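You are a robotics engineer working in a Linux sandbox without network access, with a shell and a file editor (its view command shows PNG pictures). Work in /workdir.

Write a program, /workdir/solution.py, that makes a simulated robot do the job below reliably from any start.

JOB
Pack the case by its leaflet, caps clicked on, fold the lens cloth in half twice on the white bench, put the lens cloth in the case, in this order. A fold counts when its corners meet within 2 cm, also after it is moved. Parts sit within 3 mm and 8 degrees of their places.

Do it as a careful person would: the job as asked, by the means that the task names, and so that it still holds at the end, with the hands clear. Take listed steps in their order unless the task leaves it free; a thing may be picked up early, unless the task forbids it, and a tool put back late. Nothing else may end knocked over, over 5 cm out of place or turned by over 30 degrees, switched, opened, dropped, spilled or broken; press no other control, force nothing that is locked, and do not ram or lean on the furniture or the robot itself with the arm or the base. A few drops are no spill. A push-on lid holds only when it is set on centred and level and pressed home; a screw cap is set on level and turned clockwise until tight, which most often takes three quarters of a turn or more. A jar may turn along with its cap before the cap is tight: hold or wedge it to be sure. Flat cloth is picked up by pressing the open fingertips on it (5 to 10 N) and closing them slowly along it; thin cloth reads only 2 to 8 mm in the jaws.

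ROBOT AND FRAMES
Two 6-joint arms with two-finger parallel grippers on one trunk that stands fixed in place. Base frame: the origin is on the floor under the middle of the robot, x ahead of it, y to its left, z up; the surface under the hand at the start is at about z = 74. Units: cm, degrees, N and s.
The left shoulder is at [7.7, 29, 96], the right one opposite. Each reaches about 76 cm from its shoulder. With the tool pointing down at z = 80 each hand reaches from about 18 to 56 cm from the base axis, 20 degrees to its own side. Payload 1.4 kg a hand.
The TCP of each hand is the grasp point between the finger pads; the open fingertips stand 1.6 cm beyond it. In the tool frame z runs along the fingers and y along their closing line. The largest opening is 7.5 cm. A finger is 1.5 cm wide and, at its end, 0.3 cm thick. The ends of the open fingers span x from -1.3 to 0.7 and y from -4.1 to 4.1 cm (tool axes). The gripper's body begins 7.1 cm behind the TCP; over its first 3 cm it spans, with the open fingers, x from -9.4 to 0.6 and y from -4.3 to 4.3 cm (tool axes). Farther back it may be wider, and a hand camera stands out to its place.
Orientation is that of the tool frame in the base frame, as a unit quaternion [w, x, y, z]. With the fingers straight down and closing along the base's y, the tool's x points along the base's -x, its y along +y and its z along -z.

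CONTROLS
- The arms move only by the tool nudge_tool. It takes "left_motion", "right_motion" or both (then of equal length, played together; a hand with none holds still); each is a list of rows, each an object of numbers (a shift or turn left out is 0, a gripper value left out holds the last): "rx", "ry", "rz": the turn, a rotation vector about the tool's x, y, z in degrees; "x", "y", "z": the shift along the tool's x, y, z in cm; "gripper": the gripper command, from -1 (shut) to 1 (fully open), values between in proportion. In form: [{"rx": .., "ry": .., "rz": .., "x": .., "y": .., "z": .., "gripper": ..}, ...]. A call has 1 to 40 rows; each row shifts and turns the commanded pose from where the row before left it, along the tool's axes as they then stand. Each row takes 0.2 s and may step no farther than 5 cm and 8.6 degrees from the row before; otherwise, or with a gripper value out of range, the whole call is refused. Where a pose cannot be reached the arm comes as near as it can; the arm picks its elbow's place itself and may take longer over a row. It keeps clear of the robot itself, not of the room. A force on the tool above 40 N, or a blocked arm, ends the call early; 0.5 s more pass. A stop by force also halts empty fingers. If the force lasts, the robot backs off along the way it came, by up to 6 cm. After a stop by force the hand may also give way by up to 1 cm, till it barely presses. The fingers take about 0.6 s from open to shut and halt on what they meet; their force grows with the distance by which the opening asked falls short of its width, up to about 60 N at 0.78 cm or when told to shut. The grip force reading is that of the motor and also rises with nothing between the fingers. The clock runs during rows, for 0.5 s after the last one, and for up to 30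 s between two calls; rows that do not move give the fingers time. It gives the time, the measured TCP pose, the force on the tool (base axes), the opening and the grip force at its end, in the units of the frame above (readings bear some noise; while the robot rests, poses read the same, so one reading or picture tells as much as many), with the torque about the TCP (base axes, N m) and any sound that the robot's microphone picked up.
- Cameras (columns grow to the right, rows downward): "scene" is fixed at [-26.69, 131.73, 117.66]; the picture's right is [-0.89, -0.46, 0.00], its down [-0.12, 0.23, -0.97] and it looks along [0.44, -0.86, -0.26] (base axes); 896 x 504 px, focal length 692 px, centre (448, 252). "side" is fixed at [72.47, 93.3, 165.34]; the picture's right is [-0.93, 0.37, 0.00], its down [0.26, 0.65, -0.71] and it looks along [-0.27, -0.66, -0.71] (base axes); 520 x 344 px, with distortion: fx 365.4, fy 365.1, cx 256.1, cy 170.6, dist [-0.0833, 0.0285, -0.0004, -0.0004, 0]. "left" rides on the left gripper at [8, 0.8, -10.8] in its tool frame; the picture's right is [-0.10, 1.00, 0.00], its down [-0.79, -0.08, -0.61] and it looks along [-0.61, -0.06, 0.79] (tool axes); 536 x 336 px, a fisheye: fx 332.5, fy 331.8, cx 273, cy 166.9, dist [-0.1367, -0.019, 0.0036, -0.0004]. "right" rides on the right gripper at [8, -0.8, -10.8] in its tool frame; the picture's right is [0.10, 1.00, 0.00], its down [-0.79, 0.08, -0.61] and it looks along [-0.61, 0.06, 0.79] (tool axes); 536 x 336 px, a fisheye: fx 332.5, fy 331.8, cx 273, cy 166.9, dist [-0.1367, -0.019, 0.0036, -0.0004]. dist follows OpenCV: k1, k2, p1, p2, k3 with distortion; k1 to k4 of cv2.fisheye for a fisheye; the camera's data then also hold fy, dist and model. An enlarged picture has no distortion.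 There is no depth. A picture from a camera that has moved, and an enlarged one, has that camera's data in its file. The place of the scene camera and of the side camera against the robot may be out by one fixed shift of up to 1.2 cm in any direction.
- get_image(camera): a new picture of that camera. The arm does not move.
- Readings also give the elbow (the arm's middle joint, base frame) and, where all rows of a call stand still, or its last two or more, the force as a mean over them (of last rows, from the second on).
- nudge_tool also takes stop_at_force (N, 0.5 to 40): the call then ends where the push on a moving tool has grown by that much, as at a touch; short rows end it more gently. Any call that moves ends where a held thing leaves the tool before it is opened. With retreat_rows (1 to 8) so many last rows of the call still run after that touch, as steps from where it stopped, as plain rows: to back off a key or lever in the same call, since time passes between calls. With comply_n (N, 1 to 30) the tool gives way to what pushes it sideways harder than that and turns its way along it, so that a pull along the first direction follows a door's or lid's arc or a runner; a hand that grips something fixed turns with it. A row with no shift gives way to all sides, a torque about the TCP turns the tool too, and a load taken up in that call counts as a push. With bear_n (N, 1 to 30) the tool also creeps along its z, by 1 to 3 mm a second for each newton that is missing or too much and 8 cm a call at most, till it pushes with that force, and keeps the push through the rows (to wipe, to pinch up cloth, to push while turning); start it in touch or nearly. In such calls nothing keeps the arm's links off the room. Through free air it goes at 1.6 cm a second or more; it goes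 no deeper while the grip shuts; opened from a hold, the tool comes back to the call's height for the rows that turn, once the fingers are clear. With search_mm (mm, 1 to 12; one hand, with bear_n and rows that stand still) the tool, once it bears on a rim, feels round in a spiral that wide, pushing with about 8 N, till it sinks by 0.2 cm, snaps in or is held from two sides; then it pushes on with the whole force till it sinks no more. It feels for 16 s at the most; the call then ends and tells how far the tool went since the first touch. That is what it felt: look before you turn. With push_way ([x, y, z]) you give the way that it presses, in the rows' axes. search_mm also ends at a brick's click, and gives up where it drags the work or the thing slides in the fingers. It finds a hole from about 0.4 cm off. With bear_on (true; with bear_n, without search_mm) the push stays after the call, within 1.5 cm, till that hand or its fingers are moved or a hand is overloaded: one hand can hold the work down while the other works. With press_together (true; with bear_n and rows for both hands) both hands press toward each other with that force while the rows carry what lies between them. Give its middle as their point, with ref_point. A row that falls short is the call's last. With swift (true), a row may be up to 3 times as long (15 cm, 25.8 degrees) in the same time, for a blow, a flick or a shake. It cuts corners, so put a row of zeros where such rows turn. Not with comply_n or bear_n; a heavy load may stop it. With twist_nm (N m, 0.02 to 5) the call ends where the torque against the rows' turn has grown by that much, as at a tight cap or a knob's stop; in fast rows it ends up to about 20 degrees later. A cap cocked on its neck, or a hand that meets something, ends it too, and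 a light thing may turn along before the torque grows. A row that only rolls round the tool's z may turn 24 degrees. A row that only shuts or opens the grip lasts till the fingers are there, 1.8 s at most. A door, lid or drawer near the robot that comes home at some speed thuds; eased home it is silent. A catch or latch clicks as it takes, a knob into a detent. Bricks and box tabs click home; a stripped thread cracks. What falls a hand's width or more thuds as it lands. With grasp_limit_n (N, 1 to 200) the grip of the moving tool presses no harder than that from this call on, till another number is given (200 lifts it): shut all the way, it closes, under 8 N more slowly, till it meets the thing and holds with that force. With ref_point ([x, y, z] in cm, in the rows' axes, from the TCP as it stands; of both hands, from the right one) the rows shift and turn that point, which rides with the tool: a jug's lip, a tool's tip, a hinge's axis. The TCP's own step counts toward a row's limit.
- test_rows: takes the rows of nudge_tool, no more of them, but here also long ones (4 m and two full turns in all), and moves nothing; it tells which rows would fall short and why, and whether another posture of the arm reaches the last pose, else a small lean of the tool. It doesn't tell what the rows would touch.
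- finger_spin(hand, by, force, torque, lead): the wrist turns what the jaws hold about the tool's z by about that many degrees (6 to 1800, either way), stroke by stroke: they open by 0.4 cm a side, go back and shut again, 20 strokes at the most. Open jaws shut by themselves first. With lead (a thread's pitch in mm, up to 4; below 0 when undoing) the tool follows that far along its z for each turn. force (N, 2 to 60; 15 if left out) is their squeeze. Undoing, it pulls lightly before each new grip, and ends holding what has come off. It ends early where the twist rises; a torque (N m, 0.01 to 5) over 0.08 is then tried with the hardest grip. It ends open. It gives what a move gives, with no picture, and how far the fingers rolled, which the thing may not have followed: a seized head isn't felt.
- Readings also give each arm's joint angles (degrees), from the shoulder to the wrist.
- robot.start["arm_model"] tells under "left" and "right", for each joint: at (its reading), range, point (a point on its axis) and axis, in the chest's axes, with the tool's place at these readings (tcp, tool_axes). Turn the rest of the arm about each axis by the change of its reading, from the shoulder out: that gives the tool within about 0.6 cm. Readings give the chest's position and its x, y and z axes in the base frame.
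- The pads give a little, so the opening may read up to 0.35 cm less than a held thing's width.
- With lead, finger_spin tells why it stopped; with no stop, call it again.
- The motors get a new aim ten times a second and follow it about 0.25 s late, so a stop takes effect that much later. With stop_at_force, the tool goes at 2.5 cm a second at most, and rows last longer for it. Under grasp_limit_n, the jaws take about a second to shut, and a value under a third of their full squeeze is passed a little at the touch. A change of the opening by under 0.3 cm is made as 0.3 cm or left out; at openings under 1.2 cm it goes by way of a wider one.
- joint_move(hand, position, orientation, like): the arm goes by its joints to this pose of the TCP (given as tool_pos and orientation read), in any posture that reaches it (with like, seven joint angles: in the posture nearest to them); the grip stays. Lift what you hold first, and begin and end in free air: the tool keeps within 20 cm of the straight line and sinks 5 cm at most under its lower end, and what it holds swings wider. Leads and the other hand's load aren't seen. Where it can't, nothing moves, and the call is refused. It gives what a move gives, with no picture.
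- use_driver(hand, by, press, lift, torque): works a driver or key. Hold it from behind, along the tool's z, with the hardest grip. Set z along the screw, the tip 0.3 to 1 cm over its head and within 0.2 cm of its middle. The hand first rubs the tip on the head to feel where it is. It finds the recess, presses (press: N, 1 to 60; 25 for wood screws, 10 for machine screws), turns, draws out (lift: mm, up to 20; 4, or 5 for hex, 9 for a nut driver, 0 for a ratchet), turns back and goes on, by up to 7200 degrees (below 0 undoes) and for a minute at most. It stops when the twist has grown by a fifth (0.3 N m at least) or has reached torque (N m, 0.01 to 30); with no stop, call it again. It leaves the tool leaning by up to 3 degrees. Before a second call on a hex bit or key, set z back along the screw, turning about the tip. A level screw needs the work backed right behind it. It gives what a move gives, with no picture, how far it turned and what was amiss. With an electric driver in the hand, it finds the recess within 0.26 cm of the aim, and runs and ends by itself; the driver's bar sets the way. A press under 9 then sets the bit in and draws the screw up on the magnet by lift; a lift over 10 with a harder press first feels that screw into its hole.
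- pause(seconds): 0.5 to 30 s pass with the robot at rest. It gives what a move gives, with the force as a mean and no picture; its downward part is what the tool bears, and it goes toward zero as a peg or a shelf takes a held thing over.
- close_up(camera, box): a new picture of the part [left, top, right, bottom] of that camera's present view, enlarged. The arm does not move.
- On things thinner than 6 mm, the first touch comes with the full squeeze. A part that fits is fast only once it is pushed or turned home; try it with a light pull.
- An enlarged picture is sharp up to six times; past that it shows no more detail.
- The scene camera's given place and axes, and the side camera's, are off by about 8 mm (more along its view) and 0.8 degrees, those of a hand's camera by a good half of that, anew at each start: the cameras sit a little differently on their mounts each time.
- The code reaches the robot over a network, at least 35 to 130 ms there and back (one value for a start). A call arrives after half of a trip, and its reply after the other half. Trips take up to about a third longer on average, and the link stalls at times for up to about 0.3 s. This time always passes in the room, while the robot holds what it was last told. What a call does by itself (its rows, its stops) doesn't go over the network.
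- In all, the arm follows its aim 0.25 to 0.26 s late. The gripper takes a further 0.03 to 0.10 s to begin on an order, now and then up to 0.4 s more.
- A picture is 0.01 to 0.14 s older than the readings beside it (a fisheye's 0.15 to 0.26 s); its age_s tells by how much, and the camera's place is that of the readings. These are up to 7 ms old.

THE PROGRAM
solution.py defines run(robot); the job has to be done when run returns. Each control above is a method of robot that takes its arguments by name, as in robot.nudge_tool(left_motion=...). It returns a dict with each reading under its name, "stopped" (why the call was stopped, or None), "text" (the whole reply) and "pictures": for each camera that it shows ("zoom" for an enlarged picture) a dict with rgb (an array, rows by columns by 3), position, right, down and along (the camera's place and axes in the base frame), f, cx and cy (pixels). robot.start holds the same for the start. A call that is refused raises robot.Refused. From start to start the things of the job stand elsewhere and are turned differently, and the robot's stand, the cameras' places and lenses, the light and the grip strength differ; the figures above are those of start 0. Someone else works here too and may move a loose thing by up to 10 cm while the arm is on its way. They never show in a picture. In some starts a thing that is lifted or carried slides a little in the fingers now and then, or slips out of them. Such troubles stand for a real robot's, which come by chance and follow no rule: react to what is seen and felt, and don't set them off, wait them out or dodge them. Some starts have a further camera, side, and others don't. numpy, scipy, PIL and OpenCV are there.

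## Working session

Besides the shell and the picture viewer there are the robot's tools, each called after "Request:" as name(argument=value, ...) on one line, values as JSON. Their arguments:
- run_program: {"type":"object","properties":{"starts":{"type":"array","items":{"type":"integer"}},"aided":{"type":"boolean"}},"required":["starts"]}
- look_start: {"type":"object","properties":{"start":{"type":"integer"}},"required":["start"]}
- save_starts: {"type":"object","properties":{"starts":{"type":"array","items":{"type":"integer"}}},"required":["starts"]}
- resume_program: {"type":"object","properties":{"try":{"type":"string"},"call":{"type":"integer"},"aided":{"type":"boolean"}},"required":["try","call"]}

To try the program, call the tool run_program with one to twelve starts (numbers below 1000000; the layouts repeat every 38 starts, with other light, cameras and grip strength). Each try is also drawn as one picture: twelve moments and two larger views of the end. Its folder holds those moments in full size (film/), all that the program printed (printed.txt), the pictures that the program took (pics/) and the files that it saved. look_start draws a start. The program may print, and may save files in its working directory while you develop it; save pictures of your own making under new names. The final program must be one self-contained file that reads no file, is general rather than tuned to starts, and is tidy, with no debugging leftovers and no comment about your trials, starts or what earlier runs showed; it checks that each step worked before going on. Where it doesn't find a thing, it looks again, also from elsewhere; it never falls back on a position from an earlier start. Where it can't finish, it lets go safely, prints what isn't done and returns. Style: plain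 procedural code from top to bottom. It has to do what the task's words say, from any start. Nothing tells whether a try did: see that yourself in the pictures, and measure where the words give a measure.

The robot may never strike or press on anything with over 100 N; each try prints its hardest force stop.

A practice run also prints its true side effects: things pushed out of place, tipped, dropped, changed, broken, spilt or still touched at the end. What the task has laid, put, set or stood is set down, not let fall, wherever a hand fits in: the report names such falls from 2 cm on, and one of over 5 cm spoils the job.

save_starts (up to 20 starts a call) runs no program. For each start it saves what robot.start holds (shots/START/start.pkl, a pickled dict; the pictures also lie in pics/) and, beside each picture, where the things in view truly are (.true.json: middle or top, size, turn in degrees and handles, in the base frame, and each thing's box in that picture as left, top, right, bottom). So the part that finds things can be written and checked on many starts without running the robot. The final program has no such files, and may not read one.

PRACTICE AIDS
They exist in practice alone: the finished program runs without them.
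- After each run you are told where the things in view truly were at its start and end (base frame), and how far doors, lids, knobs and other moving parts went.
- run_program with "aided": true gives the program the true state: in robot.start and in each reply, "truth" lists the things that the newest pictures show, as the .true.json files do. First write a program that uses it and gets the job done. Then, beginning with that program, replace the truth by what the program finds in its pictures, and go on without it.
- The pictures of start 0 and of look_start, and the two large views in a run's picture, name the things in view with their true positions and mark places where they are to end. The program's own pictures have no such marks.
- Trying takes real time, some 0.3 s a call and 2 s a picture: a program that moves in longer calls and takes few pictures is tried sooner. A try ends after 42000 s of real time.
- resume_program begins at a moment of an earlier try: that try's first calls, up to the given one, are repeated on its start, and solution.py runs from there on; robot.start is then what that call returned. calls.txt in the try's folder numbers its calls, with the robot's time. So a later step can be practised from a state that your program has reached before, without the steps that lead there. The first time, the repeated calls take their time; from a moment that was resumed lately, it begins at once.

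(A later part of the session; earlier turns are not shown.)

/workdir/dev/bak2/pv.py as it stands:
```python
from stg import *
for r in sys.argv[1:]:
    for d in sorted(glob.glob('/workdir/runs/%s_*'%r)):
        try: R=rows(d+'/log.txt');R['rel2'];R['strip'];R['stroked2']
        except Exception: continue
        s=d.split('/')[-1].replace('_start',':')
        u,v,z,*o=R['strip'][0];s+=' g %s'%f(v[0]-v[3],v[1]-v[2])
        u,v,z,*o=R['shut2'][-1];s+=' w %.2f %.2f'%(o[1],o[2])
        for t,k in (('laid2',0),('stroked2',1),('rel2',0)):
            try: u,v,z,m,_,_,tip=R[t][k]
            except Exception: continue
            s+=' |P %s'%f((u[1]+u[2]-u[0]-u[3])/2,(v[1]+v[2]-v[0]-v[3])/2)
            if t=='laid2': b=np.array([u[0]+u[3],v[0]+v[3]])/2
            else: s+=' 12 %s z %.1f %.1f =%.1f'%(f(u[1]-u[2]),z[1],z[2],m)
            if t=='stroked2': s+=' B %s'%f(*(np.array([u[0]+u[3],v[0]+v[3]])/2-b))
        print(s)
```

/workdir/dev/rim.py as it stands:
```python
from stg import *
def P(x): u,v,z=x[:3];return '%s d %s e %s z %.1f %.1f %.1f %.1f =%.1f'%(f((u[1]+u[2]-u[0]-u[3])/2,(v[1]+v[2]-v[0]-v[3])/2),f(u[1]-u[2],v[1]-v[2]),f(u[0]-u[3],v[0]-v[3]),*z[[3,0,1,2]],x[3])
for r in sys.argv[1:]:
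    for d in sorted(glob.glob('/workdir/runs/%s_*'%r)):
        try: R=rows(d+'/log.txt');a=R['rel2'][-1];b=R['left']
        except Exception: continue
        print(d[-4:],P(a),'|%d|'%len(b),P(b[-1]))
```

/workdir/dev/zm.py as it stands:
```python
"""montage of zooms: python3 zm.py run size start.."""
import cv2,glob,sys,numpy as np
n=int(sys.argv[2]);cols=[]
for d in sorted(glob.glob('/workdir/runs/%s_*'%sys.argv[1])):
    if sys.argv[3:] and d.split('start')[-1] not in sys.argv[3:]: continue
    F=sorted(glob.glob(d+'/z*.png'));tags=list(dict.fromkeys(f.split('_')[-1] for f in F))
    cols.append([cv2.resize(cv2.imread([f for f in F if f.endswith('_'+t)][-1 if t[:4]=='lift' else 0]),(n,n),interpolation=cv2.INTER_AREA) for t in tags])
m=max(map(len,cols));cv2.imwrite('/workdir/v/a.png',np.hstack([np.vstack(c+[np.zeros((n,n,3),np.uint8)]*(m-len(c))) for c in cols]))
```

Request:
run_program(starts=[2850,2851,2852,2853,2854,2856,2857,2859,2860,2861,2869,2876], aided=true)

```text
start 2850: the program ran to its end; ended at 1076 s after 710 calls; force stops 0; side effects: none; picture: runs/106_start2850/film.png
truly, at the start (base frame, cm): polish tin middle [50.0, -36.8, 75.6], turned -76.0 degrees; eye loupe middle [42.6, -5.4, 75.8], turned 135.0 degrees; lens brush middle [50.4, 5.6, 77.8], turned 85.0 degrees; dust blower middle [42.1, -26.5, 78.6], turned -91.0 degrees; swab tube middle [42.6, -18.0, 77.5], turned 134.0 degrees; lens cleaner middle [36.1, -23.1, 78.1], turned 18.0 degrees; cleaner cap middle [33.7, 13.6, 75.3], turned 55.0 degrees; swab cap middle [43.3, 4.5, 74.7], turned -6.0 degrees; polish cap middle [34.0, -12.3, 74.6], turned -91.0 degrees; lens cloth middle [58.3, 26.6, 74.0], its own corners [[41.6, 38.7, 74.1], [46.1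, 10.9, 74.1], [74.1, 14.9, 74.1], [69.6, 42.7, 74.1]], 100% lying open; white bench top [64.0, 3.5, 74.0], turned -90.0 degrees; case top [58.0, -20.9, 74.5], turned -90.0 degrees; blue case middle [58.0, -14.5, 75.2], turned -90.0 degrees
truly, at the end (base frame, cm): polish tin middle [51.9, -1.9, 76.1], turned -27.0 degrees; eye loupe middle [51.8, -8.1, 76.3], turned 145.0 degrees; lens brush middle [58.1, -1.9, 78.3], turned 65.0 degrees; dust blower middle [58.0, -8.0, 79.1], turned -70.0 degrees; swab tube middle [64.3, -2.0, 77.9], turned 135.0 degrees; lens cleaner middle [64.2, -8.2, 78.6], turned -23.0 degrees; cleaner cap middle [64.2, -8.2, 82.0], turned 5.0 degrees; swab cap middle [64.3, -2.0, 81.2], turned -15.0 degrees; polish cap middle [51.9, -1.9, 77.5], turned -67.0 degrees; lens cloth middle [58.4, -20.4, 75.2], its own corners [[50.3, -25.9, 74.7], [50.2, -24.9, 75.9], [52.4, -25.7, 76.0], [51.2, -25.6, 74.6]], 25% lying open; white bench top [64.0, 3.5, 74.0], turned -90.0 degrees; case top [58.0, -20.9, 74.5], turned -90.0 degrees
PACK OK
fold 1 gap -0.5 -0.4 shear -0.7 -0.7 rel2 2.4/2.4 left 2.5/2.4 left 2.5/2.3

start 2851: the program ran to its end; ended at 969 s after 605 calls; force stops 0; side effects: none; picture: runs/106_start2851/film.png
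truly, at the start (base frame, cm): polish tin middle [42.4, -23.5, 75.6], turned -41.0 degrees; eye loupe middle [42.0, -5.8, 75.8], turned 174.0 degrees; lens brush middle [38.9, 3.0, 77.8], turned -133.0 degrees; dust blower middle [56.3, -32.6, 78.6], turned 122.0 degrees; swab tube middle [37.0, 11.0, 77.5], turned -70.0 degrees; lens cleaner middle [44.4, 10.0, 78.1], turned 159.0 degrees; cleaner cap middle [44.2, 3.6, 75.3], turned 179.0 degrees; swab cap middle [35.8, -3.3, 74.7], turned -80.0 degrees; polish cap middle [31.0, -17.2, 74.6], turned -64.0 degrees; lens cloth middle [51.8, 36.0, 74.0], its own corners [[31.9, 41.8, 74.1], [45.4, 17.2, 74.1], [70.5, 30.3, 74.1], [57.1, 55.0, 74.1]], 100% lying open; white bench top [64.0, 8.5, 74.0], turned -90.0 degrees; case top [58.0, -15.9, 74.5], turned -90.0 degrees; blue case middle [58.0, -9.5, 75.2], turned -90.0 degrees
truly, at the end (base frame, cm): polish tin middle [51.9, 3.2, 76.1], turned -3.0 degrees; eye loupe middle [51.9, -3.1, 76.3], turned -176.0 degrees; lens brush middle [58.0, 3.2, 78.3], turned -112.0 degrees; dust blower middle [58.0, -3.1, 79.1], turned 150.0 degrees; swab tube middle [64.3, 3.1, 77.9], turned -41.0 degrees; lens cleaner middle [64.3, -3.1, 78.6], turned 129.0 degrees; cleaner cap middle [64.3, -3.1, 82.0], turned 167.0 degrees; swab cap middle [64.3, 3.1, 81.2], turned -40.0 degrees; polish cap middle [51.9, 3.2, 77.5], turned -35.0 degrees; lens cloth middle [42.7, 27.4, 74.0], its own corners [[25.8, 37.7, 71.7], [32.1, 10.6, 74.1], [59.6, 17.4, 74.1], [52.4, 44.5, 74.1]], 100% lying open; white bench top [64.0, 8.5, 74.0], turned -90.0 degrees; case top [58.0, -15.9, 74.5], turned -90.0 degrees
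PACK OK
Not done: folding the cloth, putting the cloth in the case, as the cloth does not get folded.

start 2852: the program ran to its end; ended at 959 s after 638 calls; force stops 0; side effects: none; picture: runs/106_start2852/film.png
truly, at the start (base frame, cm): polish tin middle [32.6, -22.6, 75.6], turned 166.0 degrees; eye loupe middle [41.4, -40.7, 75.8], turned 97.0 degrees; lens brush middle [21.5, -10.8, 77.8], turned -116.0 degrees; dust blower middle [25.6, -33.8, 78.6], turned 62.0 degrees; swab tube middle [23.6, 0.8, 77.5], turned -37.0 degrees; lens cleaner middle [33.2, -13.3, 78.1], turned -110.0 degrees; cleaner cap middle [32.9, 4.2, 75.3], turned -62.0 degrees; swab cap middle [28.1, -8.2, 74.7], turned 176.0 degrees; polish cap middle [24.5, -19.0, 74.6], turned 15.0 degrees; lens cloth middle [42.8, 28.2, 74.0], its own corners [[23.9, 36.8, 74.1], [33.8, 10.5, 74.1], [60.5, 19.9, 74.1], [50.7, 46.2, 74.1]], 100% lying open; white bench top [54.0, 3.5, 74.0], turned -90.0 degrees; case top [48.0, -20.9, 74.5], turned -90.0 degrees; blue case middle [48.0, -14.5, 75.2], turned -90.0 degrees
truly, at the end (base frame, cm): polish tin middle [41.9, -1.9, 76.1], turned -165.0 degrees; eye loupe middle [41.8, -8.0, 76.3], turned 156.0 degrees; lens brush middle [48.0, -1.9, 78.3], turned -7.0 degrees; dust blower middle [48.0, -8.2, 79.1], turned 162.0 degrees; swab tube middle [54.2, -1.9, 77.9], turned -118.0 degrees; lens cleaner middle [54.3, -8.1, 78.6], turned -120.0 degrees; cleaner cap middle [54.3, -8.1, 82.0], turned -88.0 degrees; swab cap middle [54.2, -1.9, 81.2], turned -134.0 degrees; polish cap middle [41.9, -1.9, 77.5], turned 54.0 degrees; lens cloth middle [47.2, -19.9, 75.3], its own corners [[41.0, -27.1, 74.6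], [39.5, -25.4, 75.9], [40.9, -25.5, 74.8], [40.9, -24.7, 74.6]], 25% lying open; white bench top [54.0, 3.5, 74.0], turned -90.0 degrees; case top [48.0, -20.9, 74.5], turned -90.0 degrees
PACK OK
fold 1 gap -0.1 1.5 shear -1.4 -1.4 rel2 3.2/2.9 left 3.0/2.6 left 2.6/2.4

start 2853: the program ran to its end; ended at 949 s after 677 calls; force stops 0; side effects: none; picture: runs/106_start2853/film.png
truly, at the start (base frame, cm): polish tin middle [36.9, -25.2, 75.6], turned 74.0 degrees; eye loupe middle [28.5, -16.0, 75.8], turned 165.0 degrees; lens brush middle [30.0, -2.8, 77.8], turned -88.0 degrees; dust blower middle [41.2, -35.3, 78.6], turned -59.0 degrees; swab tube middle [30.7, -26.0, 77.5], turned 82.0 degrees; lens cleaner middle [38.5, -1.5, 78.1], turned 165.0 degrees; cleaner cap middle [30.7, 6.8, 75.3], turned -12.0 degrees; swab cap middle [35.6, -8.3, 74.7], turned -61.0 degrees; polish cap middle [35.6, -15.6, 74.6], turned 8.0 degrees; lens cloth middle [47.3, 30.1, 74.0], its own corners [[30.4, 42.0, 74.1], [35.3, 14.3, 74.1], [63.3, 18.6, 74.1], [58.5, 46.3, 74.1]], 100% lying open; white bench top [59.0, 3.5, 74.0], turned -90.0 degrees; case top [53.0, -20.9, 74.5], turned -90.0 degrees; blue case middle [53.0, -14.5, 75.2], turned -90.0 degrees; leaflet middle [76.4, -11.3, 87.3], turned -90.0 degrees
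truly, at the end (base frame, cm): polish tin middle [46.9, -1.8, 76.1], turned 114.0 degrees; eye loupe middle [46.8, -8.1, 76.3], turned 146.0 degrees; lens brush middle [53.1, -1.9, 78.3], turned -120.0 degrees; dust blower middle [53.1, -8.1, 79.1], turned -29.0 degrees; swab tube middle [59.3, -1.9, 77.9], turned 23.0 degrees; lens cleaner middle [59.2, -8.2, 78.6], turned 146.0 degrees; cleaner cap middle [59.2, -8.2, 82.0], turned -56.0 degrees; swab cap middle [59.3, -1.9, 81.2], turned -101.0 degrees; polish cap middle [46.9, -1.8, 77.5], turned 17.0 degrees; lens cloth middle [52.8, -21.4, 75.0], its own corners [[45.1, -28.2, 74.6], [45.3, -26.9, 75.8], [47.4, -27.8, 74.9], [46.5, -28.0, 74.6]], 25% lying open; white bench top [59.0, 3.5, 74.0], turned -90.0 degrees; case top [53.0, -20.9, 74.5], turned -90.0 degrees
PACK OK
fold 1 gap 0.2 -0.0 shear -0.6 -0.5 rel2 2.2/1.9 left 2.4/2.2 left 2.5/2.3

start 2854: the program ran to its end; ended at 1223 s after 701 calls; force stops 0; side effects: none; picture: runs/106_start2854/film.png
truly, at the start (base frame, cm): polish tin middle [31.2, -34.3, 75.6], turned -82.0 degrees; eye loupe middle [37.9, -22.4, 75.8], turned -93.0 degrees; lens brush middle [37.7, -28.2, 77.8], turned 51.0 degrees; dust blower middle [34.0, -43.2, 78.6], turned 106.0 degrees; swab tube middle [38.0, -8.8, 77.5], turned -84.0 degrees; lens cleaner middle [29.7, -26.4, 78.1], turned -116.0 degrees; cleaner cap middle [36.3, -3.0, 75.3], turned 171.0 degrees; swab cap middle [28.4, -4.0, 74.7], turned -64.0 degrees; polish cap middle [29.4, -19.3, 74.6], turned -78.0 degrees; lens cloth middle [47.6, 25.7, 74.0], its own corners [[33.2, 40.5, 74.1], [32.8, 12.4, 74.1], [61.1, 11.4, 74.1], [61.6, 39.5, 74.1]], 100% lying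 open; white bench top [59.0, -1.5, 74.0], turned -90.0 degrees; case top [53.0, -25.9, 74.5], turned -90.0 degrees; blue case middle [53.0, -19.5, 75.2], turned -90.0 degrees
truly, at the end (base frame, cm): polish tin middle [46.8, -6.8, 76.1], turned 18.0 degrees; eye loupe middle [46.8, -13.0, 76.3], turned -93.0 degrees; lens brush middle [53.0, -6.9, 78.3], turned 80.0 degrees; dust blower middle [53.0, -13.1, 79.1], turned 155.0 degrees; swab tube middle [59.2, -6.9, 77.9], turned -105.0 degrees; lens cleaner middle [59.2, -13.1, 78.6], turned -168.0 degrees; cleaner cap middle [59.2, -13.1, 82.0], turned 151.0 degrees; swab cap middle [59.2, -6.9, 81.2], turned -125.0 degrees; polish cap middle [46.8, -6.8, 77.5], turned -87.0 degrees; lens cloth middle [53.3, -26.5, 75.1], its own corners [[45.9, -33.4, 74.7], [46.7, -33.2, 75.7], [48.2, -33.2, 75.8], [46.9, -32.9, 74.6]], 24% lying open; white bench top [59.0, -1.5, 74.0], turned -90.0 degrees; case top [53.0, -25.9, 74.5], turned -90.0 degrees; lamp hood middle [47.5, 78.0, 76.8], turned -90.0 degrees
PACK OK
fold 1 gap 0.7 0.4 shear -0.5 -0.5 rel2 1.8/1.3 left 2.8/2.5 left 2.6/2.3

start 2856: the program ran to its end; ended at 1181 s after 862 calls; force stops 0; side effects: none; picture: runs/106_start2856/film.png
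truly, at the start (base frame, cm): polish tin middle [41.8, -21.6, 75.6], turned -82.0 degrees; eye loupe middle [39.5, 15.6, 75.8], turned -176.0 degrees; lens brush middle [47.9, -7.6, 77.8], turned -89.0 degrees; dust blower middle [49.9, -42.2, 78.6], turned 51.0 degrees; swab tube middle [46.8, -27.7, 77.5], turned -31.0 degrees; lens cleaner middle [49.0, 2.8, 78.1], turned 37.0 degrees; cleaner cap middle [42.3, 2.3, 75.3], turned 174.0 degrees; swab cap middle [39.9, -7.7, 74.7], turned -107.0 degrees; polish cap middle [47.0, -13.1, 74.6], turned -7.0 degrees; lens cloth middle [54.9, 25.3, 74.0], its own corners [[39.0, 38.5, 74.1], [41.6, 10.4, 74.1], [69.9, 12.6, 74.1], [67.3, 40.6, 74.1]], 100% lying open; white bench top [69.0, 3.5, 74.0], turned -90.0 degrees; case top [63.0, -20.9, 74.5], turned -90.0 degrees; blue case middle [63.0, -14.5, 75.2], turned -90.0 degrees
truly, at the end (base frame, cm): polish tin middle [56.8, -2.0, 76.1], turned -61.0 degrees; eye loupe middle [56.9, -8.1, 76.3], turned 174.0 degrees; lens brush middle [63.1, -1.9, 78.3], turned -110.0 degrees; dust blower middle [63.1, -8.1, 79.1], turned 92.0 degrees; swab tube middle [69.2, -2.0, 77.9], turned -24.0 degrees; lens cleaner middle [69.3, -8.1, 78.6], turned 23.0 degrees; cleaner cap middle [69.3, -8.1, 82.0], turned 154.0 degrees; swab cap middle [69.2, -2.0, 81.2], turned -111.0 degrees; polish cap middle [56.8, -2.0, 77.5], turned 13.0 degrees; lens cloth middle [63.6, -21.0, 75.2], its own corners [[60.1, -30.1, 74.7], [57.0, -26.9, 76.1], [58.1, -28.0, 75.3], [60.8, -29.2, 74.6]], 27% lying open; white bench top [69.0, 3.5, 74.0], turned -90.0 degrees; case top [63.0, -20.9, 74.5], turned -90.0 degrees
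PACK OK
fold 1 gap 0.2 -0.1 shear -0.8 -0.8 rel2 5.0/4.8 left 4.8/4.6 left 4.7/4.5

start 2857: the program ran to its end; ended at 872 s after 611 calls; force stops 0; side effects: none; picture: runs/106_start2857/film.png
truly, at the start (base frame, cm): polish tin middle [43.4, -37.6, 75.6], turned 42.0 degrees; eye loupe middle [34.4, -46.5, 75.8], turned 152.0 degrees; lens brush middle [44.0, -51.9, 77.8], turned -9.0 degrees; dust blower middle [35.2, -36.9, 78.6], turned -162.0 degrees; swab tube middle [35.6, -5.1, 77.5], turned -11.0 degrees; lens cleaner middle [41.9, -13.5, 78.1], turned -81.0 degrees; cleaner cap middle [32.6, -11.4, 75.3], turned 15.0 degrees; swab cap middle [36.3, -22.2, 74.7], turned -86.0 degrees; polish cap middle [42.9, -28.5, 74.6], turned -90.0 degrees; lens cloth middle [51.3, 12.5, 74.0], its own corners [[39.1, 29.1, 74.1], [34.8, 1.3, 74.1], [62.7, -3.5, 74.1], [67.0, 24.3, 74.1]], 100% lying open; white bench top [64.0, -11.5, 74.0], turned -90.0 degrees; case top [58.0, -35.9, 74.5], turned -90.0 degrees; blue case middle [58.0, -29.5, 75.2], turned -90.0 degrees
truly, at the end (base frame, cm): polish tin middle [51.9, -16.8, 76.1], turned 104.0 degrees; eye loupe middle [51.9, -23.0, 76.3], turned -138.0 degrees; lens brush middle [58.0, -16.9, 78.3], turned 30.0 degrees; dust blower middle [58.0, -23.0, 79.1], turned -142.0 degrees; swab tube middle [64.2, -16.9, 77.9], turned -42.0 degrees; lens cleaner middle [64.2, -23.1, 78.6], turned -92.0 degrees; cleaner cap middle [64.2, -23.1, 82.0], turned -36.0 degrees; swab cap middle [64.2, -16.9, 81.2], turned -126.0 degrees; polish cap middle [51.9, -16.8, 77.5], turned -91.0 degrees; lens cloth middle [58.2, -37.0, 75.1], its own corners [[52.0, -44.4, 74.7], [51.7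, -44.3, 75.6], [53.0, -44.3, 76.0], [53.0, -44.0, 74.6]], 25% lying open; white bench top [64.0, -11.5, 74.0], turned -90.0 degrees; case top [58.0, -35.9, 74.5], turned -90.0 degrees; spot lens middle [42.5, 71.5, 74.5], turned -90.0 degrees; lamp hood middle [52.5, 68.0, 76.8], turned -90.0 degrees
PACK OK
fold 1 gap 0.4 0.2 shear -0.6 -0.6 rel2 1.6/1.1 left 1.8/1.4 left 1.7/1.3

start 2859: the program ran to its end; ended at 898 s after 634 calls; force stops 0; side effects: none; picture: runs/106_start2859/film.png
truly, at the start (base frame, cm): polish tin middle [53.3, -41.5, 75.6], turned -95.0 degrees; eye loupe middle [44.3, -42.1, 75.8], turned -132.0 degrees; lens brush middle [38.7, -37.8, 77.8], turned -90.0 degrees; dust blower middle [41.2, -32.2, 78.6], turned -104.0 degrees; swab tube middle [43.7, -1.0, 77.5], turned 175.0 degrees; lens cleaner middle [43.8, -10.0, 78.1], turned -67.0 degrees; cleaner cap middle [37.1, -3.0, 75.3], turned 165.0 degrees; swab cap middle [37.5, -13.6, 74.7], turned -15.0 degrees; polish cap middle [40.8, -20.0, 74.6], turned -3.0 degrees; lens cloth middle [46.6, 22.4, 74.0], its own corners [[30.4, 35.2, 74.1], [33.7, 7.2, 74.1], [61.9, 10.1, 74.1], [58.6, 38.0, 74.1]], 100% lying open; white bench top [64.0, -1.5, 74.0], turned -90.0 degrees; case top [58.0, -25.9, 74.5], turned -90.0 degrees; blue case middle [58.0, -19.5, 75.2], turned -90.0 degrees
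truly, at the end (base frame, cm): polish tin middle [51.9, -6.8, 76.1], turned -62.0 degrees; eye loupe middle [51.9, -13.0, 76.3], turned -73.0 degrees; lens brush middle [58.0, -6.9, 78.3], turned -61.0 degrees; dust blower middle [58.0, -13.0, 79.1], turned -124.0 degrees; swab tube middle [64.3, -6.9, 77.9], turned 144.0 degrees; lens cleaner middle [64.2, -13.1, 78.6], turned -77.0 degrees; cleaner cap middle [64.2, -13.1, 82.0], turned 133.0 degrees; swab cap middle [64.3, -6.9, 81.2], turned -47.0 degrees; polish cap middle [51.9, -6.8, 77.5], turned 16.0 degrees; lens cloth middle [57.6, -25.2, 75.1], its own corners [[49.8, -31.2, 74.7], [50.4, -30.9, 75.5], [51.5, -31.6, 75.7], [50.2, -30.6, 74.6]], 24% lying open; white bench top [64.0, -1.5, 74.0], turned -90.0 degrees; case top [58.0, -25.9, 74.5], turned -90.0 degrees
PACK OK
fold 1 gap 0.6 -0.3 shear -0.1 -0.1 rel2 1.6/1.3 left 1.8/1.3 left 2.0/1.7

start 2860: the program ran to its end; ended at 1161 s after 786 calls; force stops 0; side effects: none; picture: runs/106_start2860/film.png
truly, at the start (base frame, cm): polish tin middle [55.2, -37.2, 75.6], turned -91.0 degrees; eye loupe middle [40.8, -20.8, 75.8], turned 139.0 degrees; lens brush middle [49.8, 3.7, 77.8], turned -177.0 degrees; dust blower middle [47.3, -28.2, 78.6], turned -171.0 degrees; swab tube middle [41.3, -34.6, 77.5], turned 176.0 degrees; lens cleaner middle [48.4, -9.7, 78.1], turned 58.0 degrees; cleaner cap middle [38.2, 10.6, 75.3], turned -22.0 degrees; swab cap middle [43.0, -0.1, 74.7], turned 6.0 degrees; polish cap middle [41.1, -10.1, 74.6], turned 26.0 degrees; lens cloth middle [61.3, 31.5, 74.0], its own corners [[45.8, 45.1, 74.1], [47.6, 17.1, 74.1], [75.9, 18.3, 74.4], [74.2, 46.4, 74.1]], 100% lying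 open; white bench top [69.0, 8.5, 74.0], turned -90.0 degrees; case top [63.0, -15.9, 74.5], turned -90.0 degrees; blue case middle [63.0, -9.5, 75.2], turned -90.0 degrees
truly, at the end (base frame, cm): polish tin middle [56.8, 3.2, 76.1], turned -94.0 degrees; eye loupe middle [56.8, -3.0, 76.3], turned -88.0 degrees; lens brush middle [63.1, 3.1, 78.3], turned -177.0 degrees; dust blower middle [63.1, -3.1, 79.1], turned -139.0 degrees; swab tube middle [69.3, 3.1, 77.9], turned -113.0 degrees; lens cleaner middle [69.3, -3.1, 78.6], turned 61.0 degrees; cleaner cap middle [69.3, -3.1, 82.0], turned -53.0 degrees; swab cap middle [69.3, 3.1, 81.2], turned 25.0 degrees; polish cap middle [56.8, 3.2, 77.5], turned 36.0 degrees; lens cloth middle [50.3, 24.7, 74.0], its own corners [[37.7, 41.1, 74.1], [34.1, 13.2, 74.1], [62.1, 9.1, 74.1], [65.8, 37.0, 74.1]], 100% lying open; white bench top [69.0, 8.5, 74.0], turned -90.0 degrees; case top [63.0, -15.9, 74.5], turned -90.0 degrees
PACK OK
Not done: folding the cloth, putting the cloth in the case, as the cloth does not get folded.

start 2861: the program ran to its end; ended at 853 s after 596 calls; force stops 0; side effects: none; picture: runs/106_start2861/film.png
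truly, at the start (base frame, cm): polish tin middle [38.0, -22.0, 75.6], turned -149.0 degrees; eye loupe middle [39.4, -46.9, 75.8], turned -65.0 degrees; lens brush middle [28.4, -19.5, 77.8], turned 173.0 degrees; dust blower middle [30.0, -39.6, 78.6], turned -156.0 degrees; swab tube middle [38.0, -32.6, 77.5], turned -173.0 degrees; lens cleaner middle [34.2, -14.1, 78.1], turned 105.0 degrees; cleaner cap middle [33.0, -5.1, 75.3], turned 153.0 degrees; swab cap middle [38.8, -6.2, 74.7], turned -56.0 degrees; polish cap middle [29.2, -28.3, 74.6], turned 79.0 degrees; lens cloth middle [51.2, 20.3, 74.0], its own corners [[39.4, 37.3, 74.1], [34.4, 9.7, 74.1], [62.2, 4.1, 74.1], [67.3, 31.7, 74.1]], 100% lying open; white bench top [59.0, -6.5, 74.0], turned -90.0 degrees; case top [53.0, -30.9, 74.5], turned -90.0 degrees; blue case middle [53.0, -24.5, 75.2], turned -90.0 degrees
truly, at the end (base frame, cm): polish tin middle [46.8, -11.8, 76.1], turned -118.0 degrees; eye loupe middle [46.8, -18.0, 76.3], turned -15.0 degrees; lens brush middle [53.0, -11.9, 78.3], turned 132.0 degrees; dust blower middle [53.0, -18.2, 79.1], turned -97.0 degrees; swab tube middle [59.3, -11.9, 77.9], turned -162.0 degrees; lens cleaner middle [59.3, -18.1, 78.6], turned 84.0 degrees; cleaner cap middle [59.3, -18.1, 82.0], turned 122.0 degrees; swab cap middle [59.3, -11.9, 81.2], turned -57.0 degrees; polish cap middle [46.8, -11.8, 77.5], turned 38.0 degrees; lens cloth middle [52.4, -30.8, 75.2], its own corners [[44.3, -36.9, 74.7], [45.2, -35.6, 75.7], [46.3, -36.6, 75.8], [44.5, -35.7, 74.6]], 24% lying open; white bench top [59.0, -6.5, 74.0], turned -90.0 degrees; case top [53.0, -30.9, 74.5], turned -90.0 degrees; spot lens middle [37.5, 76.5, 74.5], turned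 -90.0 degrees
PACK OK
fold 1 gap 0.2 -0.2 shear -0.6 -0.5 rel2 2.5/2.3 left 2.8/2.5 left 2.3/2.0

start 2869: the program ran to its end; ended at 850 s after 610 calls; force stops 0; side effects: none; picture: runs/106_start2869/film.png
truly, at the start (base frame, cm): polish tin middle [31.9, -27.5, 75.6], turned 58.0 degrees; eye loupe middle [31.9, -35.8, 75.8], turned -111.0 degrees; lens brush middle [31.7, -1.7, 77.8], turned -168.0 degrees; dust blower middle [31.6, -43.4, 78.6], turned 43.0 degrees; swab tube middle [40.3, 0.8, 77.5], turned -103.0 degrees; lens cleaner middle [34.6, -11.9, 78.1], turned 15.0 degrees; cleaner cap middle [22.6, 9.1, 75.3], turned 179.0 degrees; swab cap middle [24.7, -2.9, 74.7], turned -143.0 degrees; polish cap middle [26.4, -17.6, 74.6], turned 80.0 degrees; lens cloth middle [42.9, 20.7, 74.0], its own corners [[26.6, 33.3, 74.1], [30.2, 5.4, 74.1], [58.3, 8.5, 74.1], [54.8, 36.4, 74.1]], 100% lying open; white bench top [54.0, -1.5, 74.0], turned -90.0 degrees; case top [48.0, -25.9, 74.5], turned -90.0 degrees; blue case middle [48.0, -19.5, 75.2], turned -90.0 degrees
truly, at the end (base frame, cm): polish tin middle [41.8, -6.8, 76.1], turned 68.0 degrees; eye loupe middle [41.9, -13.1, 76.3], turned -52.0 degrees; lens brush middle [48.0, -6.9, 78.3], turned 171.0 degrees; dust blower middle [48.1, -13.0, 79.1], turned 93.0 degrees; swab tube middle [54.3, -6.9, 77.9], turned -133.0 degrees; lens cleaner middle [54.3, -13.1, 78.6], turned 5.0 degrees; cleaner cap middle [54.3, -13.1, 82.0], turned 109.0 degrees; swab cap middle [54.3, -6.9, 81.2], turned 167.0 degrees; polish cap middle [41.8, -6.8, 77.5], turned 30.0 degrees; lens cloth middle [47.2, -26.0, 75.1], its own corners [[39.6, -31.9, 74.7], [39.2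, -30.9, 75.5], [40.0, -31.5, 75.7], [40.0, -31.6, 74.6]], 24% lying open; white bench top [54.0, -1.5, 74.0], turned -90.0 degrees; case top [48.0, -25.9, 74.5], turned -90.0 degrees; lamp hood middle [42.5, 78.0, 76.8], turned -90.0 degrees; spot lens middle [32.5, 81.5, 74.5], turned -90.0 degrees
PACK OK
fold 1 gap 0.0 -0.1 shear -0.4 -0.4 rel2 1.4/1.1 left 1.4/1.0 left 1.4/1.1

start 2876: the program ran to its end; ended at 884 s after 588 calls; force stops 0; side effects: none; picture: runs/106_start2876/film.png
truly, at the start (base frame, cm): polish tin middle [24.5, -43.8, 75.6], turned -166.0 degrees; eye loupe middle [31.7, -46.7, 75.8], turned -68.0 degrees; lens brush middle [36.9, -8.7, 77.8], turned 71.0 degrees; dust blower middle [27.4, -25.4, 78.6], turned -96.0 degrees; swab tube middle [21.1, -27.7, 77.5], turned 174.0 degrees; lens cleaner middle [30.7, -11.7, 78.1], turned -71.0 degrees; cleaner cap middle [26.6, -4.8, 75.3], turned -125.0 degrees; swab cap middle [34.0, -21.5, 74.7], turned 68.0 degrees; polish cap middle [30.3, -33.4, 74.6], turned 87.0 degrees; lens cloth middle [45.2, 15.0, 74.0], its own corners [[28.1, 26.5, 74.1], [33.5, -1.1, 74.1], [61.4, 3.9, 74.1], [56.0, 31.5, 74.1]], 100% lying open; white bench top [54.0, -11.5, 74.0], turned -90.0 degrees; case top [48.0, -35.9, 74.5], turned -90.0 degrees; blue case middle [48.0, -29.5, 75.2], turned -90.0 degrees; leaflet middle [72.5, -25.2, 87.3], turned -81.0 degrees
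truly, at the end (base frame, cm): polish tin middle [41.9, -16.8, 76.1], turned -26.0 degrees; eye loupe middle [41.9, -23.0, 76.3], turned 12.0 degrees; lens brush middle [48.1, -16.9, 78.3], turned 60.0 degrees; dust blower middle [48.0, -23.0, 79.1], turned -91.0 degrees; swab tube middle [54.2, -16.9, 77.9], turned -36.0 degrees; lens cleaner middle [54.2, -23.1, 78.6], turned -101.0 degrees; cleaner cap middle [54.2, -23.1, 82.0], turned 174.0 degrees; swab cap middle [54.2, -16.9, 81.2], turned 67.0 degrees; polish cap middle [41.9, -16.8, 77.5], turned 136.0 degrees; lens cloth middle [46.5, -35.5, 75.1], its own corners [[38.8, -40.6, 74.7], [38.8, -40.1, 75.8], [39.1, -40.7, 75.8], [38.9, -40.4, 74.6]], 26% lying open; white bench top [54.0, -11.5, 74.0], turned -90.0 degrees; case top [48.0, -35.9, 74.5], turned -90.0 degrees; lamp hood middle [42.5, 68.0, 76.8], turned -90.0 degrees; spot lens middle [32.5, 71.5, 74.5], turned -90.0 degrees; blue case middle [48.0, -29.5, 75.2], turned -90.0 degrees; lamp hood middle [52.5, 68.0, 76.8], turned -90.0 degrees
PACK OK
fold 1 gap 0.0 -0.5 shear -0.4 -0.4 rel2 1.2/0.9 left 1.3/0.8 left 1.3/0.7 PACK OK
```

```bash
cd /workdir/dev; python3 rim.py 106; cat /tmp/m0.txt /tmp/m1.txt | grep -A1 "Not done" | grep MOCK; cat /tmp/m0.txt /tmp/m1.txt | grep -c MOCK; for s in 2851 2860; do sed -n '/STAGE PACKED/,$p' ../runs/106_start$s/log.txt | cut -c1-200 | head -14; done
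```

```text
2850 -.1 +.1 d +2.4 +.1 e +.7 +.7 z 0.1 0.1 1.4 1.2 =2.4 |2| -.5 -.6 d +2.3 -.5 e +.9 +.4 z 0.6 0.7 1.9 2.0 =2.5
2852 +1.0 -.6 d +2.2 +.4 e -.6 +2.3 z 0.1 0.1 1.4 0.6 =3.2 |2| +.7 -.4 d +1.4 +.0 e -.3 +2.4 z 0.6 0.6 1.9 0.8 =2.6
2853 -.2 -.7 d +1.8 -.7 e +1.5 +.5 z 0.1 0.1 1.4 0.4 =2.2 |2| -.5 -.8 d +2.1 -.9 e +1.4 +.2 z 0.6 0.6 1.8 0.9 =2.5
2854 -.5 +.2 d +.9 +.4 e +.7 +1.0 z 0.1 0.2 1.0 1.4 =1.8 |2| -1.0 +.2 d +1.5 -.1 e +1.0 +.4 z 0.6 0.7 1.7 1.8 =2.6
2856 +2.6 -2.7 d +.2 -1.7 e +.7 +1.3 z 0.1 0.2 1.7 1.0 =5.0 |2| +2.5 -2.7 d +.9 -1.3 e +.8 +.7 z 0.6 0.7 2.1 1.3 =4.7
2857 +.0 +.2 d +1.0 -.1 e +.8 +.7 z 0.1 0.2 1.2 1.5 =1.6 |2| +.2 +.1 d +1.3 -.2 e +1.1 +.2 z 0.6 0.7 1.6 2.0 =1.7
2859 -.3 +.2 d +1.2 -.5 e +.2 +.6 z 0.1 0.2 0.9 1.3 =1.6 |2| -0.9 +.2 d +1.2 -.6 e +.3 +.7 z 0.6 0.7 1.5 1.7 =2.0
2861 -.5 +.8 d +1.2 -.8 e +.0 +1.6 z 0.1 0.1 1.0 1.2 =2.5 |2| -1.4 -.3 d +1.2 -.9 e +.1 +1.2 z 0.6 0.7 1.7 1.8 =2.3
2869 +.6 -.1 d +.7 -.3 e +.2 +.5 z 0.1 0.2 1.0 1.2 =1.4 |2| +.3 -.5 d +.9 -.5 e +.3 +.3 z 0.6 0.7 1.5 1.7 =1.4
2876 +.4 -.2 d +.6 -.5 e +.2 +.3 z 0.1 0.2 1.0 1.2 =1.2 |2| -.0 -.1 d +.4 -.5 e +.1 +.3 z 0.6 0.7 1.8 1.8 =1.3
MOCK 0 done 87 calls 219 s sim 128 s real
MOCK 4 done 39 calls 68 s sim 425 s real
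MOCK 6 done 87 calls 213 s sim 400 s real
MOCK 8 done 87 calls 216 s sim 533 s real
MOCK 10 done 88 calls 220 s sim 236 s real
MOCK 12 done 123 calls 359 s sim 282 s real
MOCK 14 done 87 calls 222 s sim 181 s real
MOCK 18 done 87 calls 219 s sim 168 s real
MOCK 20 done 87 calls 212 s sim 144 s real
MOCK 24 done 87 calls 223 s sim 130 s real
MOCK 30 done 87 calls 219 s sim 156 s real
MOCK 1 done 87 calls 219 s sim 445 s real
MOCK 3 done 87 calls 221 s sim 474 s real
MOCK 5 done 87 calls 221 s sim 478 s real
MOCK 13 done 87 calls 216 s sim 204 s real
MOCK 15 done 87 calls 219 s sim 198 s real
MOCK 19 done 359 calls 974 s sim 215 s real
MOCK 21 done 330 calls 895 s sim 192 s real
MOCK 25 done 87 calls 211 s sim 137 s real
MOCK 27 done 87 calls 222 s sim 138 s real
30
STAGE PACKED call 494 646.6 1397 None
PACK OK
cost reach the cloth with both hands 0.8
cost slide the cloth into reach -22.8
cost reach the cloth with both hands 0.3
STAGE FLAT call 516 702.6 1492 (array([42.35, 28.21]), 102.99461650848389, 28.338232040405273, 28.188329696655273)
cost lay down the folded cloth 34.8
  TROUBLE <run_path>.Trouble: there is no way to lay down the folded cloth
cost reach the cloth with both hands 0.1
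STAGE FLAT call 522 725.0 1522 (array([42.24, 28.25]), 102.7575330734253, 28.40975570678711, 28.000308990478516)
cost lay down the folded cloth 34.8
  TROUBLE <run_path>.Trouble: there is no way to lay down the folded cloth
cost reach the cloth with both hands 0.2
STAGE FLAT call 530 755.3 1562 (array([42.33, 28.22]), 102.75753211975098, 28.299341201782227, 28.05551528930664)
STAGE PACKED call 672 820.7 1770 None
PACK OK
cost reach the cloth with both hands 0.7
cost slide the cloth into reach -22.9
cost reach the cloth with both hands -0.6
STAGE FLAT call 694 876.8 1853 (array([50.07, 24.93]), 82.16446685791016, 28.472360610961914, 29.76976776123047)
cost lay down the folded cloth 54.7
  TROUBLE <run_path>.Trouble: there is no way to lay down the folded cloth
cost reach the cloth with both hands -0.6
STAGE FLAT call 700 899.6 1882 (array([49.76, 25.17]), 80.88864135742188, 27.537933349609375, 29.296125411987305)
cost lay down the folded cloth 56.7
  TROUBLE <run_path>.Trouble: there is no way to lay down the folded cloth
cost reach the cloth with both hands -0.5
STAGE FLAT call 708 927.0 1914 (array([49.95, 25.2 ]), 82.40535736083984, 28.229084014892578, 28.427331924438477)
```

```bash
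cd /workdir/dev; cat pv.py stg.py | cut -c1-330; python3 pv.py 106; python3 zm.py 106 150
```

```text
from stg import *
for r in sys.argv[1:]:
    for d in sorted(glob.glob('/workdir/runs/%s_*'%r)):
        s=d.split('/')[-1].split('_start')[1]
        try: R=rows(d+'/log.txt');R['rel2'];R['strip'];R['stroked2']
        except Exception: print(s,'-');continue
        u,v,z,*o=R['strip'][0];s+=' g %s s %s'%(f(v[0]-v[3],v[1]-v[2]),f(u[1]-u[2]))
        u,v,z,*o=R['shut2'][-1];s+=' w%s %d %d'%('*'*(len(R['shut2'])-1),o[1]*100,o[2]*100)
        for t,k in (('laid2',0),('free2',0),('stroked2',0),('rel2',0)):
            try: u,v,z,m,_,_,tip=R[t][k]
            except Exception: continue
            s+=' |%s'%f((u[1]+u[2]-u[0]-u[3])/2,(v[1]+v[2]-v[0]-v[3])/2)
            if t=='laid2': b=np.array([u[0]+u[3],v[0]+v[3]])/2
            elif t!='stroked2': s+=' d %s z %.1f %.1f'%(f(u[1]-u[2]),z[1],z[2])
            if t=='rel2': s+=' B %s =%.1f'%(f(*(np.array([u[0]+u[3],v[0]+v[3]])/2-b)),m)
        print(s)
        if 'end' in R: print('    ',*['|%s d %s z %.1f %.1f =%.1f'%(f((u[1]+u[2]-u[0]-u[3])/2,(v[1]+v[2]-v[0]-v[3])/2),f(u[1]-u[2]),z[1],z[2],m) for u,v,z,m,*_ in R['end']])
"""per-stage corner mismatches: python3 stg.py run [run..]"""
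import sys,glob,re,numpy as np
def rows(f):
    out={}
    for l in open(f):
        m=re.match(r'(\w+)\s+u \[(.*?)\] v \[(.*?)\] z \[(.*?)\] max (\S+) w (\S+) (\S+)(?: \[(.*?)\])?',l)
        if m: out.setdefault(m[1],[]).append([np.array(m[i].split(),float) for i in (2,3,4)]+[float(m[5]),float(m[6]),float(m[7]),np.array((m[8] or '0 0 0').split(),float)])
    return out
def f(*a): return ' '.join(('%+.1f'%x).replace('0.','.') if abs(x)<.95 else '%+.1f'%x for x in a)
if __name__=='__main__':
  for r in sys.argv[1:]:
    for d in sorted(glob.glob('/workdir/runs/%s_*'%r)):
        try: R=rows(d+'/log.txt')
        except Exception: continue
        s=d.split('/')[-1].replace('_start',':')
        for t in ('strip','shut2','way2'):
            if t in R: u,v,z,*o=R[t][-1 if t=='shut2' else 0];s+=' |%s %s'%(t[:2],f(u[0]-u[3],v[0]-v[3]))+(' n %s'%f(v[1]-v[2]) if t=='strip' else ' z %.1f %.1f w %.2f %.2f'%(z[1],z[2],o[1],o[2]) if t=='shut2' else '')
        for t in ('rel2','end2'):
            if t in R:
                u,v,z,m,*o=R[t][0];s+=' |%s 03 %s 12 %s P %s z %.1f %.1f = %.1f'%(t[:3],f(u[0]-u[3],v[0]-v[3]),f(u[1]-u[2],v[1]-v[2]),f((u[1]+u[2]-u[0]-u[3])/2,(v[1]+v[2]-v[0]-v[3])/2),z[1],z[2],m) if t=='rel2' else ' > %.1f'%m
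        print(s)
2850 g -.4 -.4 s +.7 w 25 40 |-2.8 -1.1 |-3.8 -1.2 d +1.8 z 2.3 2.8 |+.1 +.1 |-.1 +.1 d +2.4 z 1.4 1.2 B -.4 -.1 =2.4
     |+.5 +.5 d -2.3 z 1.9 2.0 =2.5
2851 -
2852 g -.1 +1.5 s +1.4 w 18 32 |-3.2 -.8 |-4.0 -1.0 d +.4 z 1.7 1.8 |+1.0 -.7 |+1.0 -.6 d +2.2 z 1.4 0.6 B -.1 -.4 =3.2
     |-.6 +.7 d -1.3 z 1.9 0.8 =2.6
2853 g +.2 -.0 s +.5 w 20 25 |-2.6 -.9 |-.9 -0.9 d +2.0 z 1.5 0.4 |-.2 -.7 |-.2 -.7 d +1.8 z 1.4 0.4 B -.2 +.2 =2.2
     |+.5 +.7 d -2.1 z 1.8 0.9 =2.5
2854 g +.7 +.4 s +.5 w 26 24 |-3.3 +.1 |-1.5 +.0 d +1.5 z 1.6 1.7 |-.4 +.2 |-.5 +.2 d +.9 z 1.0 1.4 B -.4 -.2 =1.8
     |+1.1 +.2 d -1.4 z 1.7 1.8 =2.6
2856 g +.2 -.1 s +.8 w 19 24 |-1.9 -3.8 |-4.3 -3.3 d +1.5 z 1.1 1.5 |+2.3 -2.7 |+2.6 -2.7 d +.2 z 1.7 1.0 B -.3 +.4 =5.0
     |-3.5 +1.1 d -1.4 z 2.1 1.3 =4.7
2857 g +.4 +.2 s +.6 w 25 25 |-3.0 -.2 |-.8 +.1 d +1.7 z 1.6 1.9 |+.1 +.3 |+.0 +.2 d +1.0 z 1.2 1.5 B -.6 +.1 =1.6
     |-.1 -.1 d -.9 z 1.6 2.0 =1.7
2859 g +.6 -.3 s +.1 w 43 25 |-3.7 +.0 |-.9 +.2 d +1.5 z 1.5 1.8 |-.2 +.3 |-.3 +.2 d +1.2 z 0.9 1.3 B -.3 -.1 =1.6
     |+0.9 -.0 d -1.3 z 1.5 1.7 =2.0
2860 -
2861 g +.2 -.2 s +.5 w 23 28 |-4.2 -.3 |-1.2 +.4 d +1.5 z 1.8 1.7 |-.4 +.8 |-.5 +.8 d +1.2 z 1.0 1.2 B -.2 -.4 =2.5
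     |+1.1 +.7 d -1.4 z 1.7 1.8 =2.3
2869 g +.0 -.1 s +.4 w 25 25 |-3.2 -.5 |-.4 -.3 d +1.4 z 1.7 2.0 |+.9 -.1 |+.6 -.1 d +.7 z 1.0 1.2 B -.8 +.1 =1.4
     |-.1 +.6 d -.7 z 1.5 1.7 =1.4
2876 g +.1 -.5 s +.4 w 27 26 |-3.3 -.8 |-.7 -.6 d +1.3 z 1.7 1.9 |+.6 -.2 |+.4 -.2 d +.6 z 1.0 1.2 B -.7 +.0 =1.2
     |+.0 +.1 d -.6 z 1.8 1.8 =1.3
```

View /workdir/v/a.png

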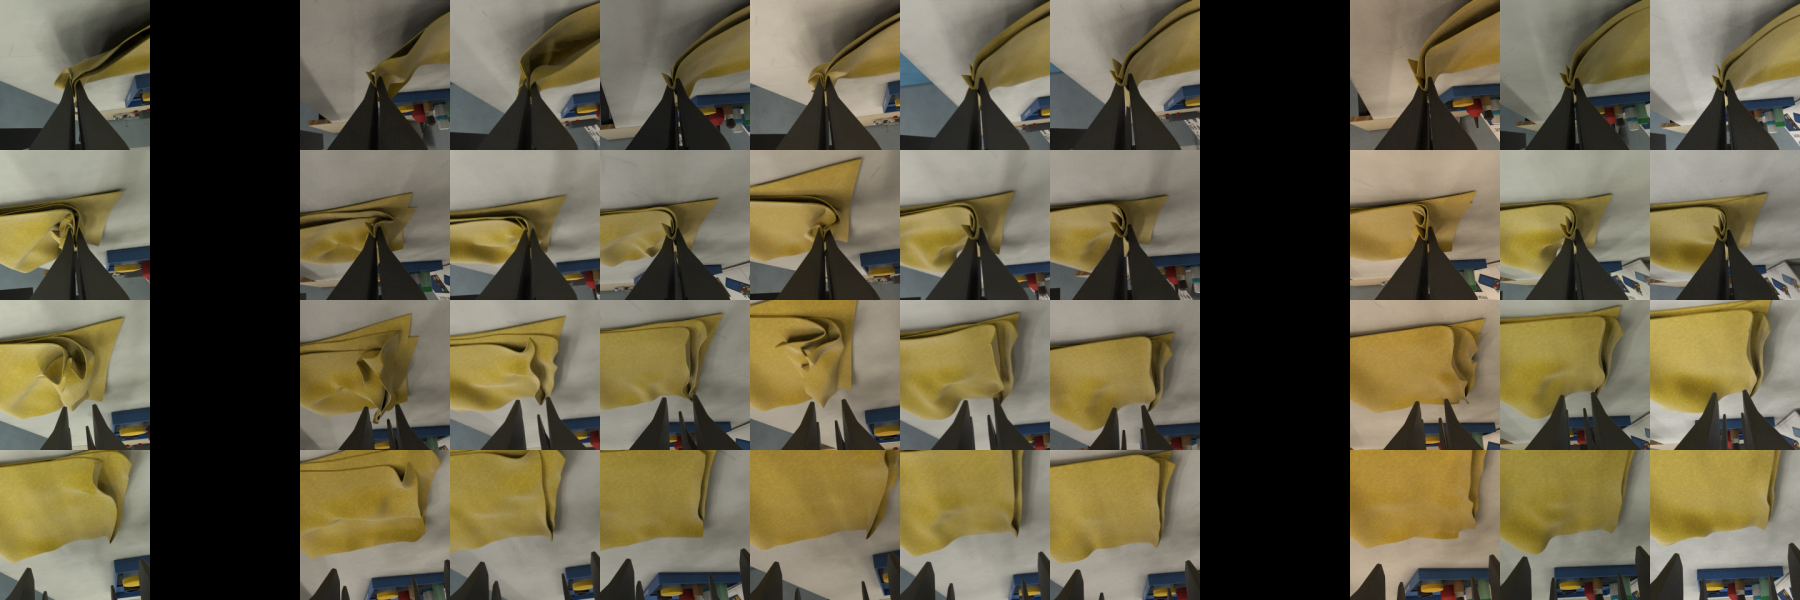

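```bash
cd /workdir/dev; for k in 0 4 19; do grep -v "^aim\|^gap" /tmp/mock$k/log.txt | cut -c1-160 | head -16; echo; done
```

```text
STAGE PACKED call 34 45.8000000000001 32 None
cost reach the cloth with both hands 0.5
cost slide the cloth into reach -23.7
cost reach the cloth with both hands -0.7
STAGE FLAT call 41 59.400000000000226 33 (array([46. , 18.5]), 90.0, 28.19999885559082, 28.19999885559082)
cost lay down the folded cloth 4.7
cost look at the cloth 0.7
  TROUBLE Trouble: the cloth is not where it was
cost reach the cloth with both hands -0.7
STAGE FLAT call 49 79.80000000000042 44 (array([46. , 18.5]), 90.0, 28.19999885559082, 28.19999885559082)
cost lay down the folded cloth 4.7
cost look at the cloth 0.7
  TROUBLE Trouble: the cloth is not where it was
cost reach the cloth with both hands -0.7
STAGE FLAT call 57 97.00000000000057 55 (array([46. , 18.5]), 90.0, 28.19999885559082, 28.19999885559082)
cost lay down the folded cloth 4.7

STAGE PACKED call 34 46.00000000000009 29 None
cost reach the cloth with both hands -0.2
STAGE FLAT call 34 46.00000000000009 30 (array([46.98, 21.14]), 88.05852508544922, 17.879274368286133, 28.051395416259766)
cost lay down the folded cloth 456.1
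  TROUBLE Trouble: there is no way to lay down the folded cloth
cost reach the cloth with both hands -0.2
STAGE FLAT call 36 50.20000000000014 38 (array([46.98, 21.14]), 88.05852508544922, 17.8792724609375, 28.051393508911133)
cost lay down the folded cloth 456.1
  TROUBLE Trouble: there is no way to lay down the folded cloth
cost reach the cloth with both hands -0.2
STAGE FLAT call 38 52.00000000000015 52 (array([46.98, 21.14]), 88.05852508544922, 17.8792724609375, 28.051393508911133)
cost lay down the folded cloth 456.1
  TROUBLE Trouble: there is no way to lay down the folded cloth
cost reach the cloth with both hands -0.2
STAGE FLAT call 40 53.80000000000016 68 (array([46.98, 21.14]), 88.05852508544922, 17.8792724609375, 28.051393508911133)
cost lay down the folded cloth 456.1

STAGE PACKED call 34 49.800000000000146 34 None
cost reach the cloth with both hands -0.5
STAGE FLAT call 34 49.800000000000146 35 (array([42.37, 20.79]), 96.91122722625732, 28.19999885559082, 28.199995040893555)
cost lay down the folded cloth 5.2
cost look at the cloth 0.5
cost look at the cloth 0.5
fold [45.82 16.82] 10 [-12.  25.   0.] [ 0. 15.  0.]
  TROUBLE Trouble: there is no free way for the left hand
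cost reach the cloth with both hands -0.5
STAGE FLAT call 70 144.60000000000014 55 (array([42.37, 20.79]), 96.91122674942017, 28.19999885559082, 28.19999885559082)
cost lay down the folded cloth 5.2
cost look at the cloth 0.5
cost look at the cloth 0.5
fold [45.82 16.82] 10 [-12.  25.   0.] [ 0. 15.  0.]
  TROUBLE Trouble: there is no free way for the left hand
cost reach the cloth with both hands -0.5
```

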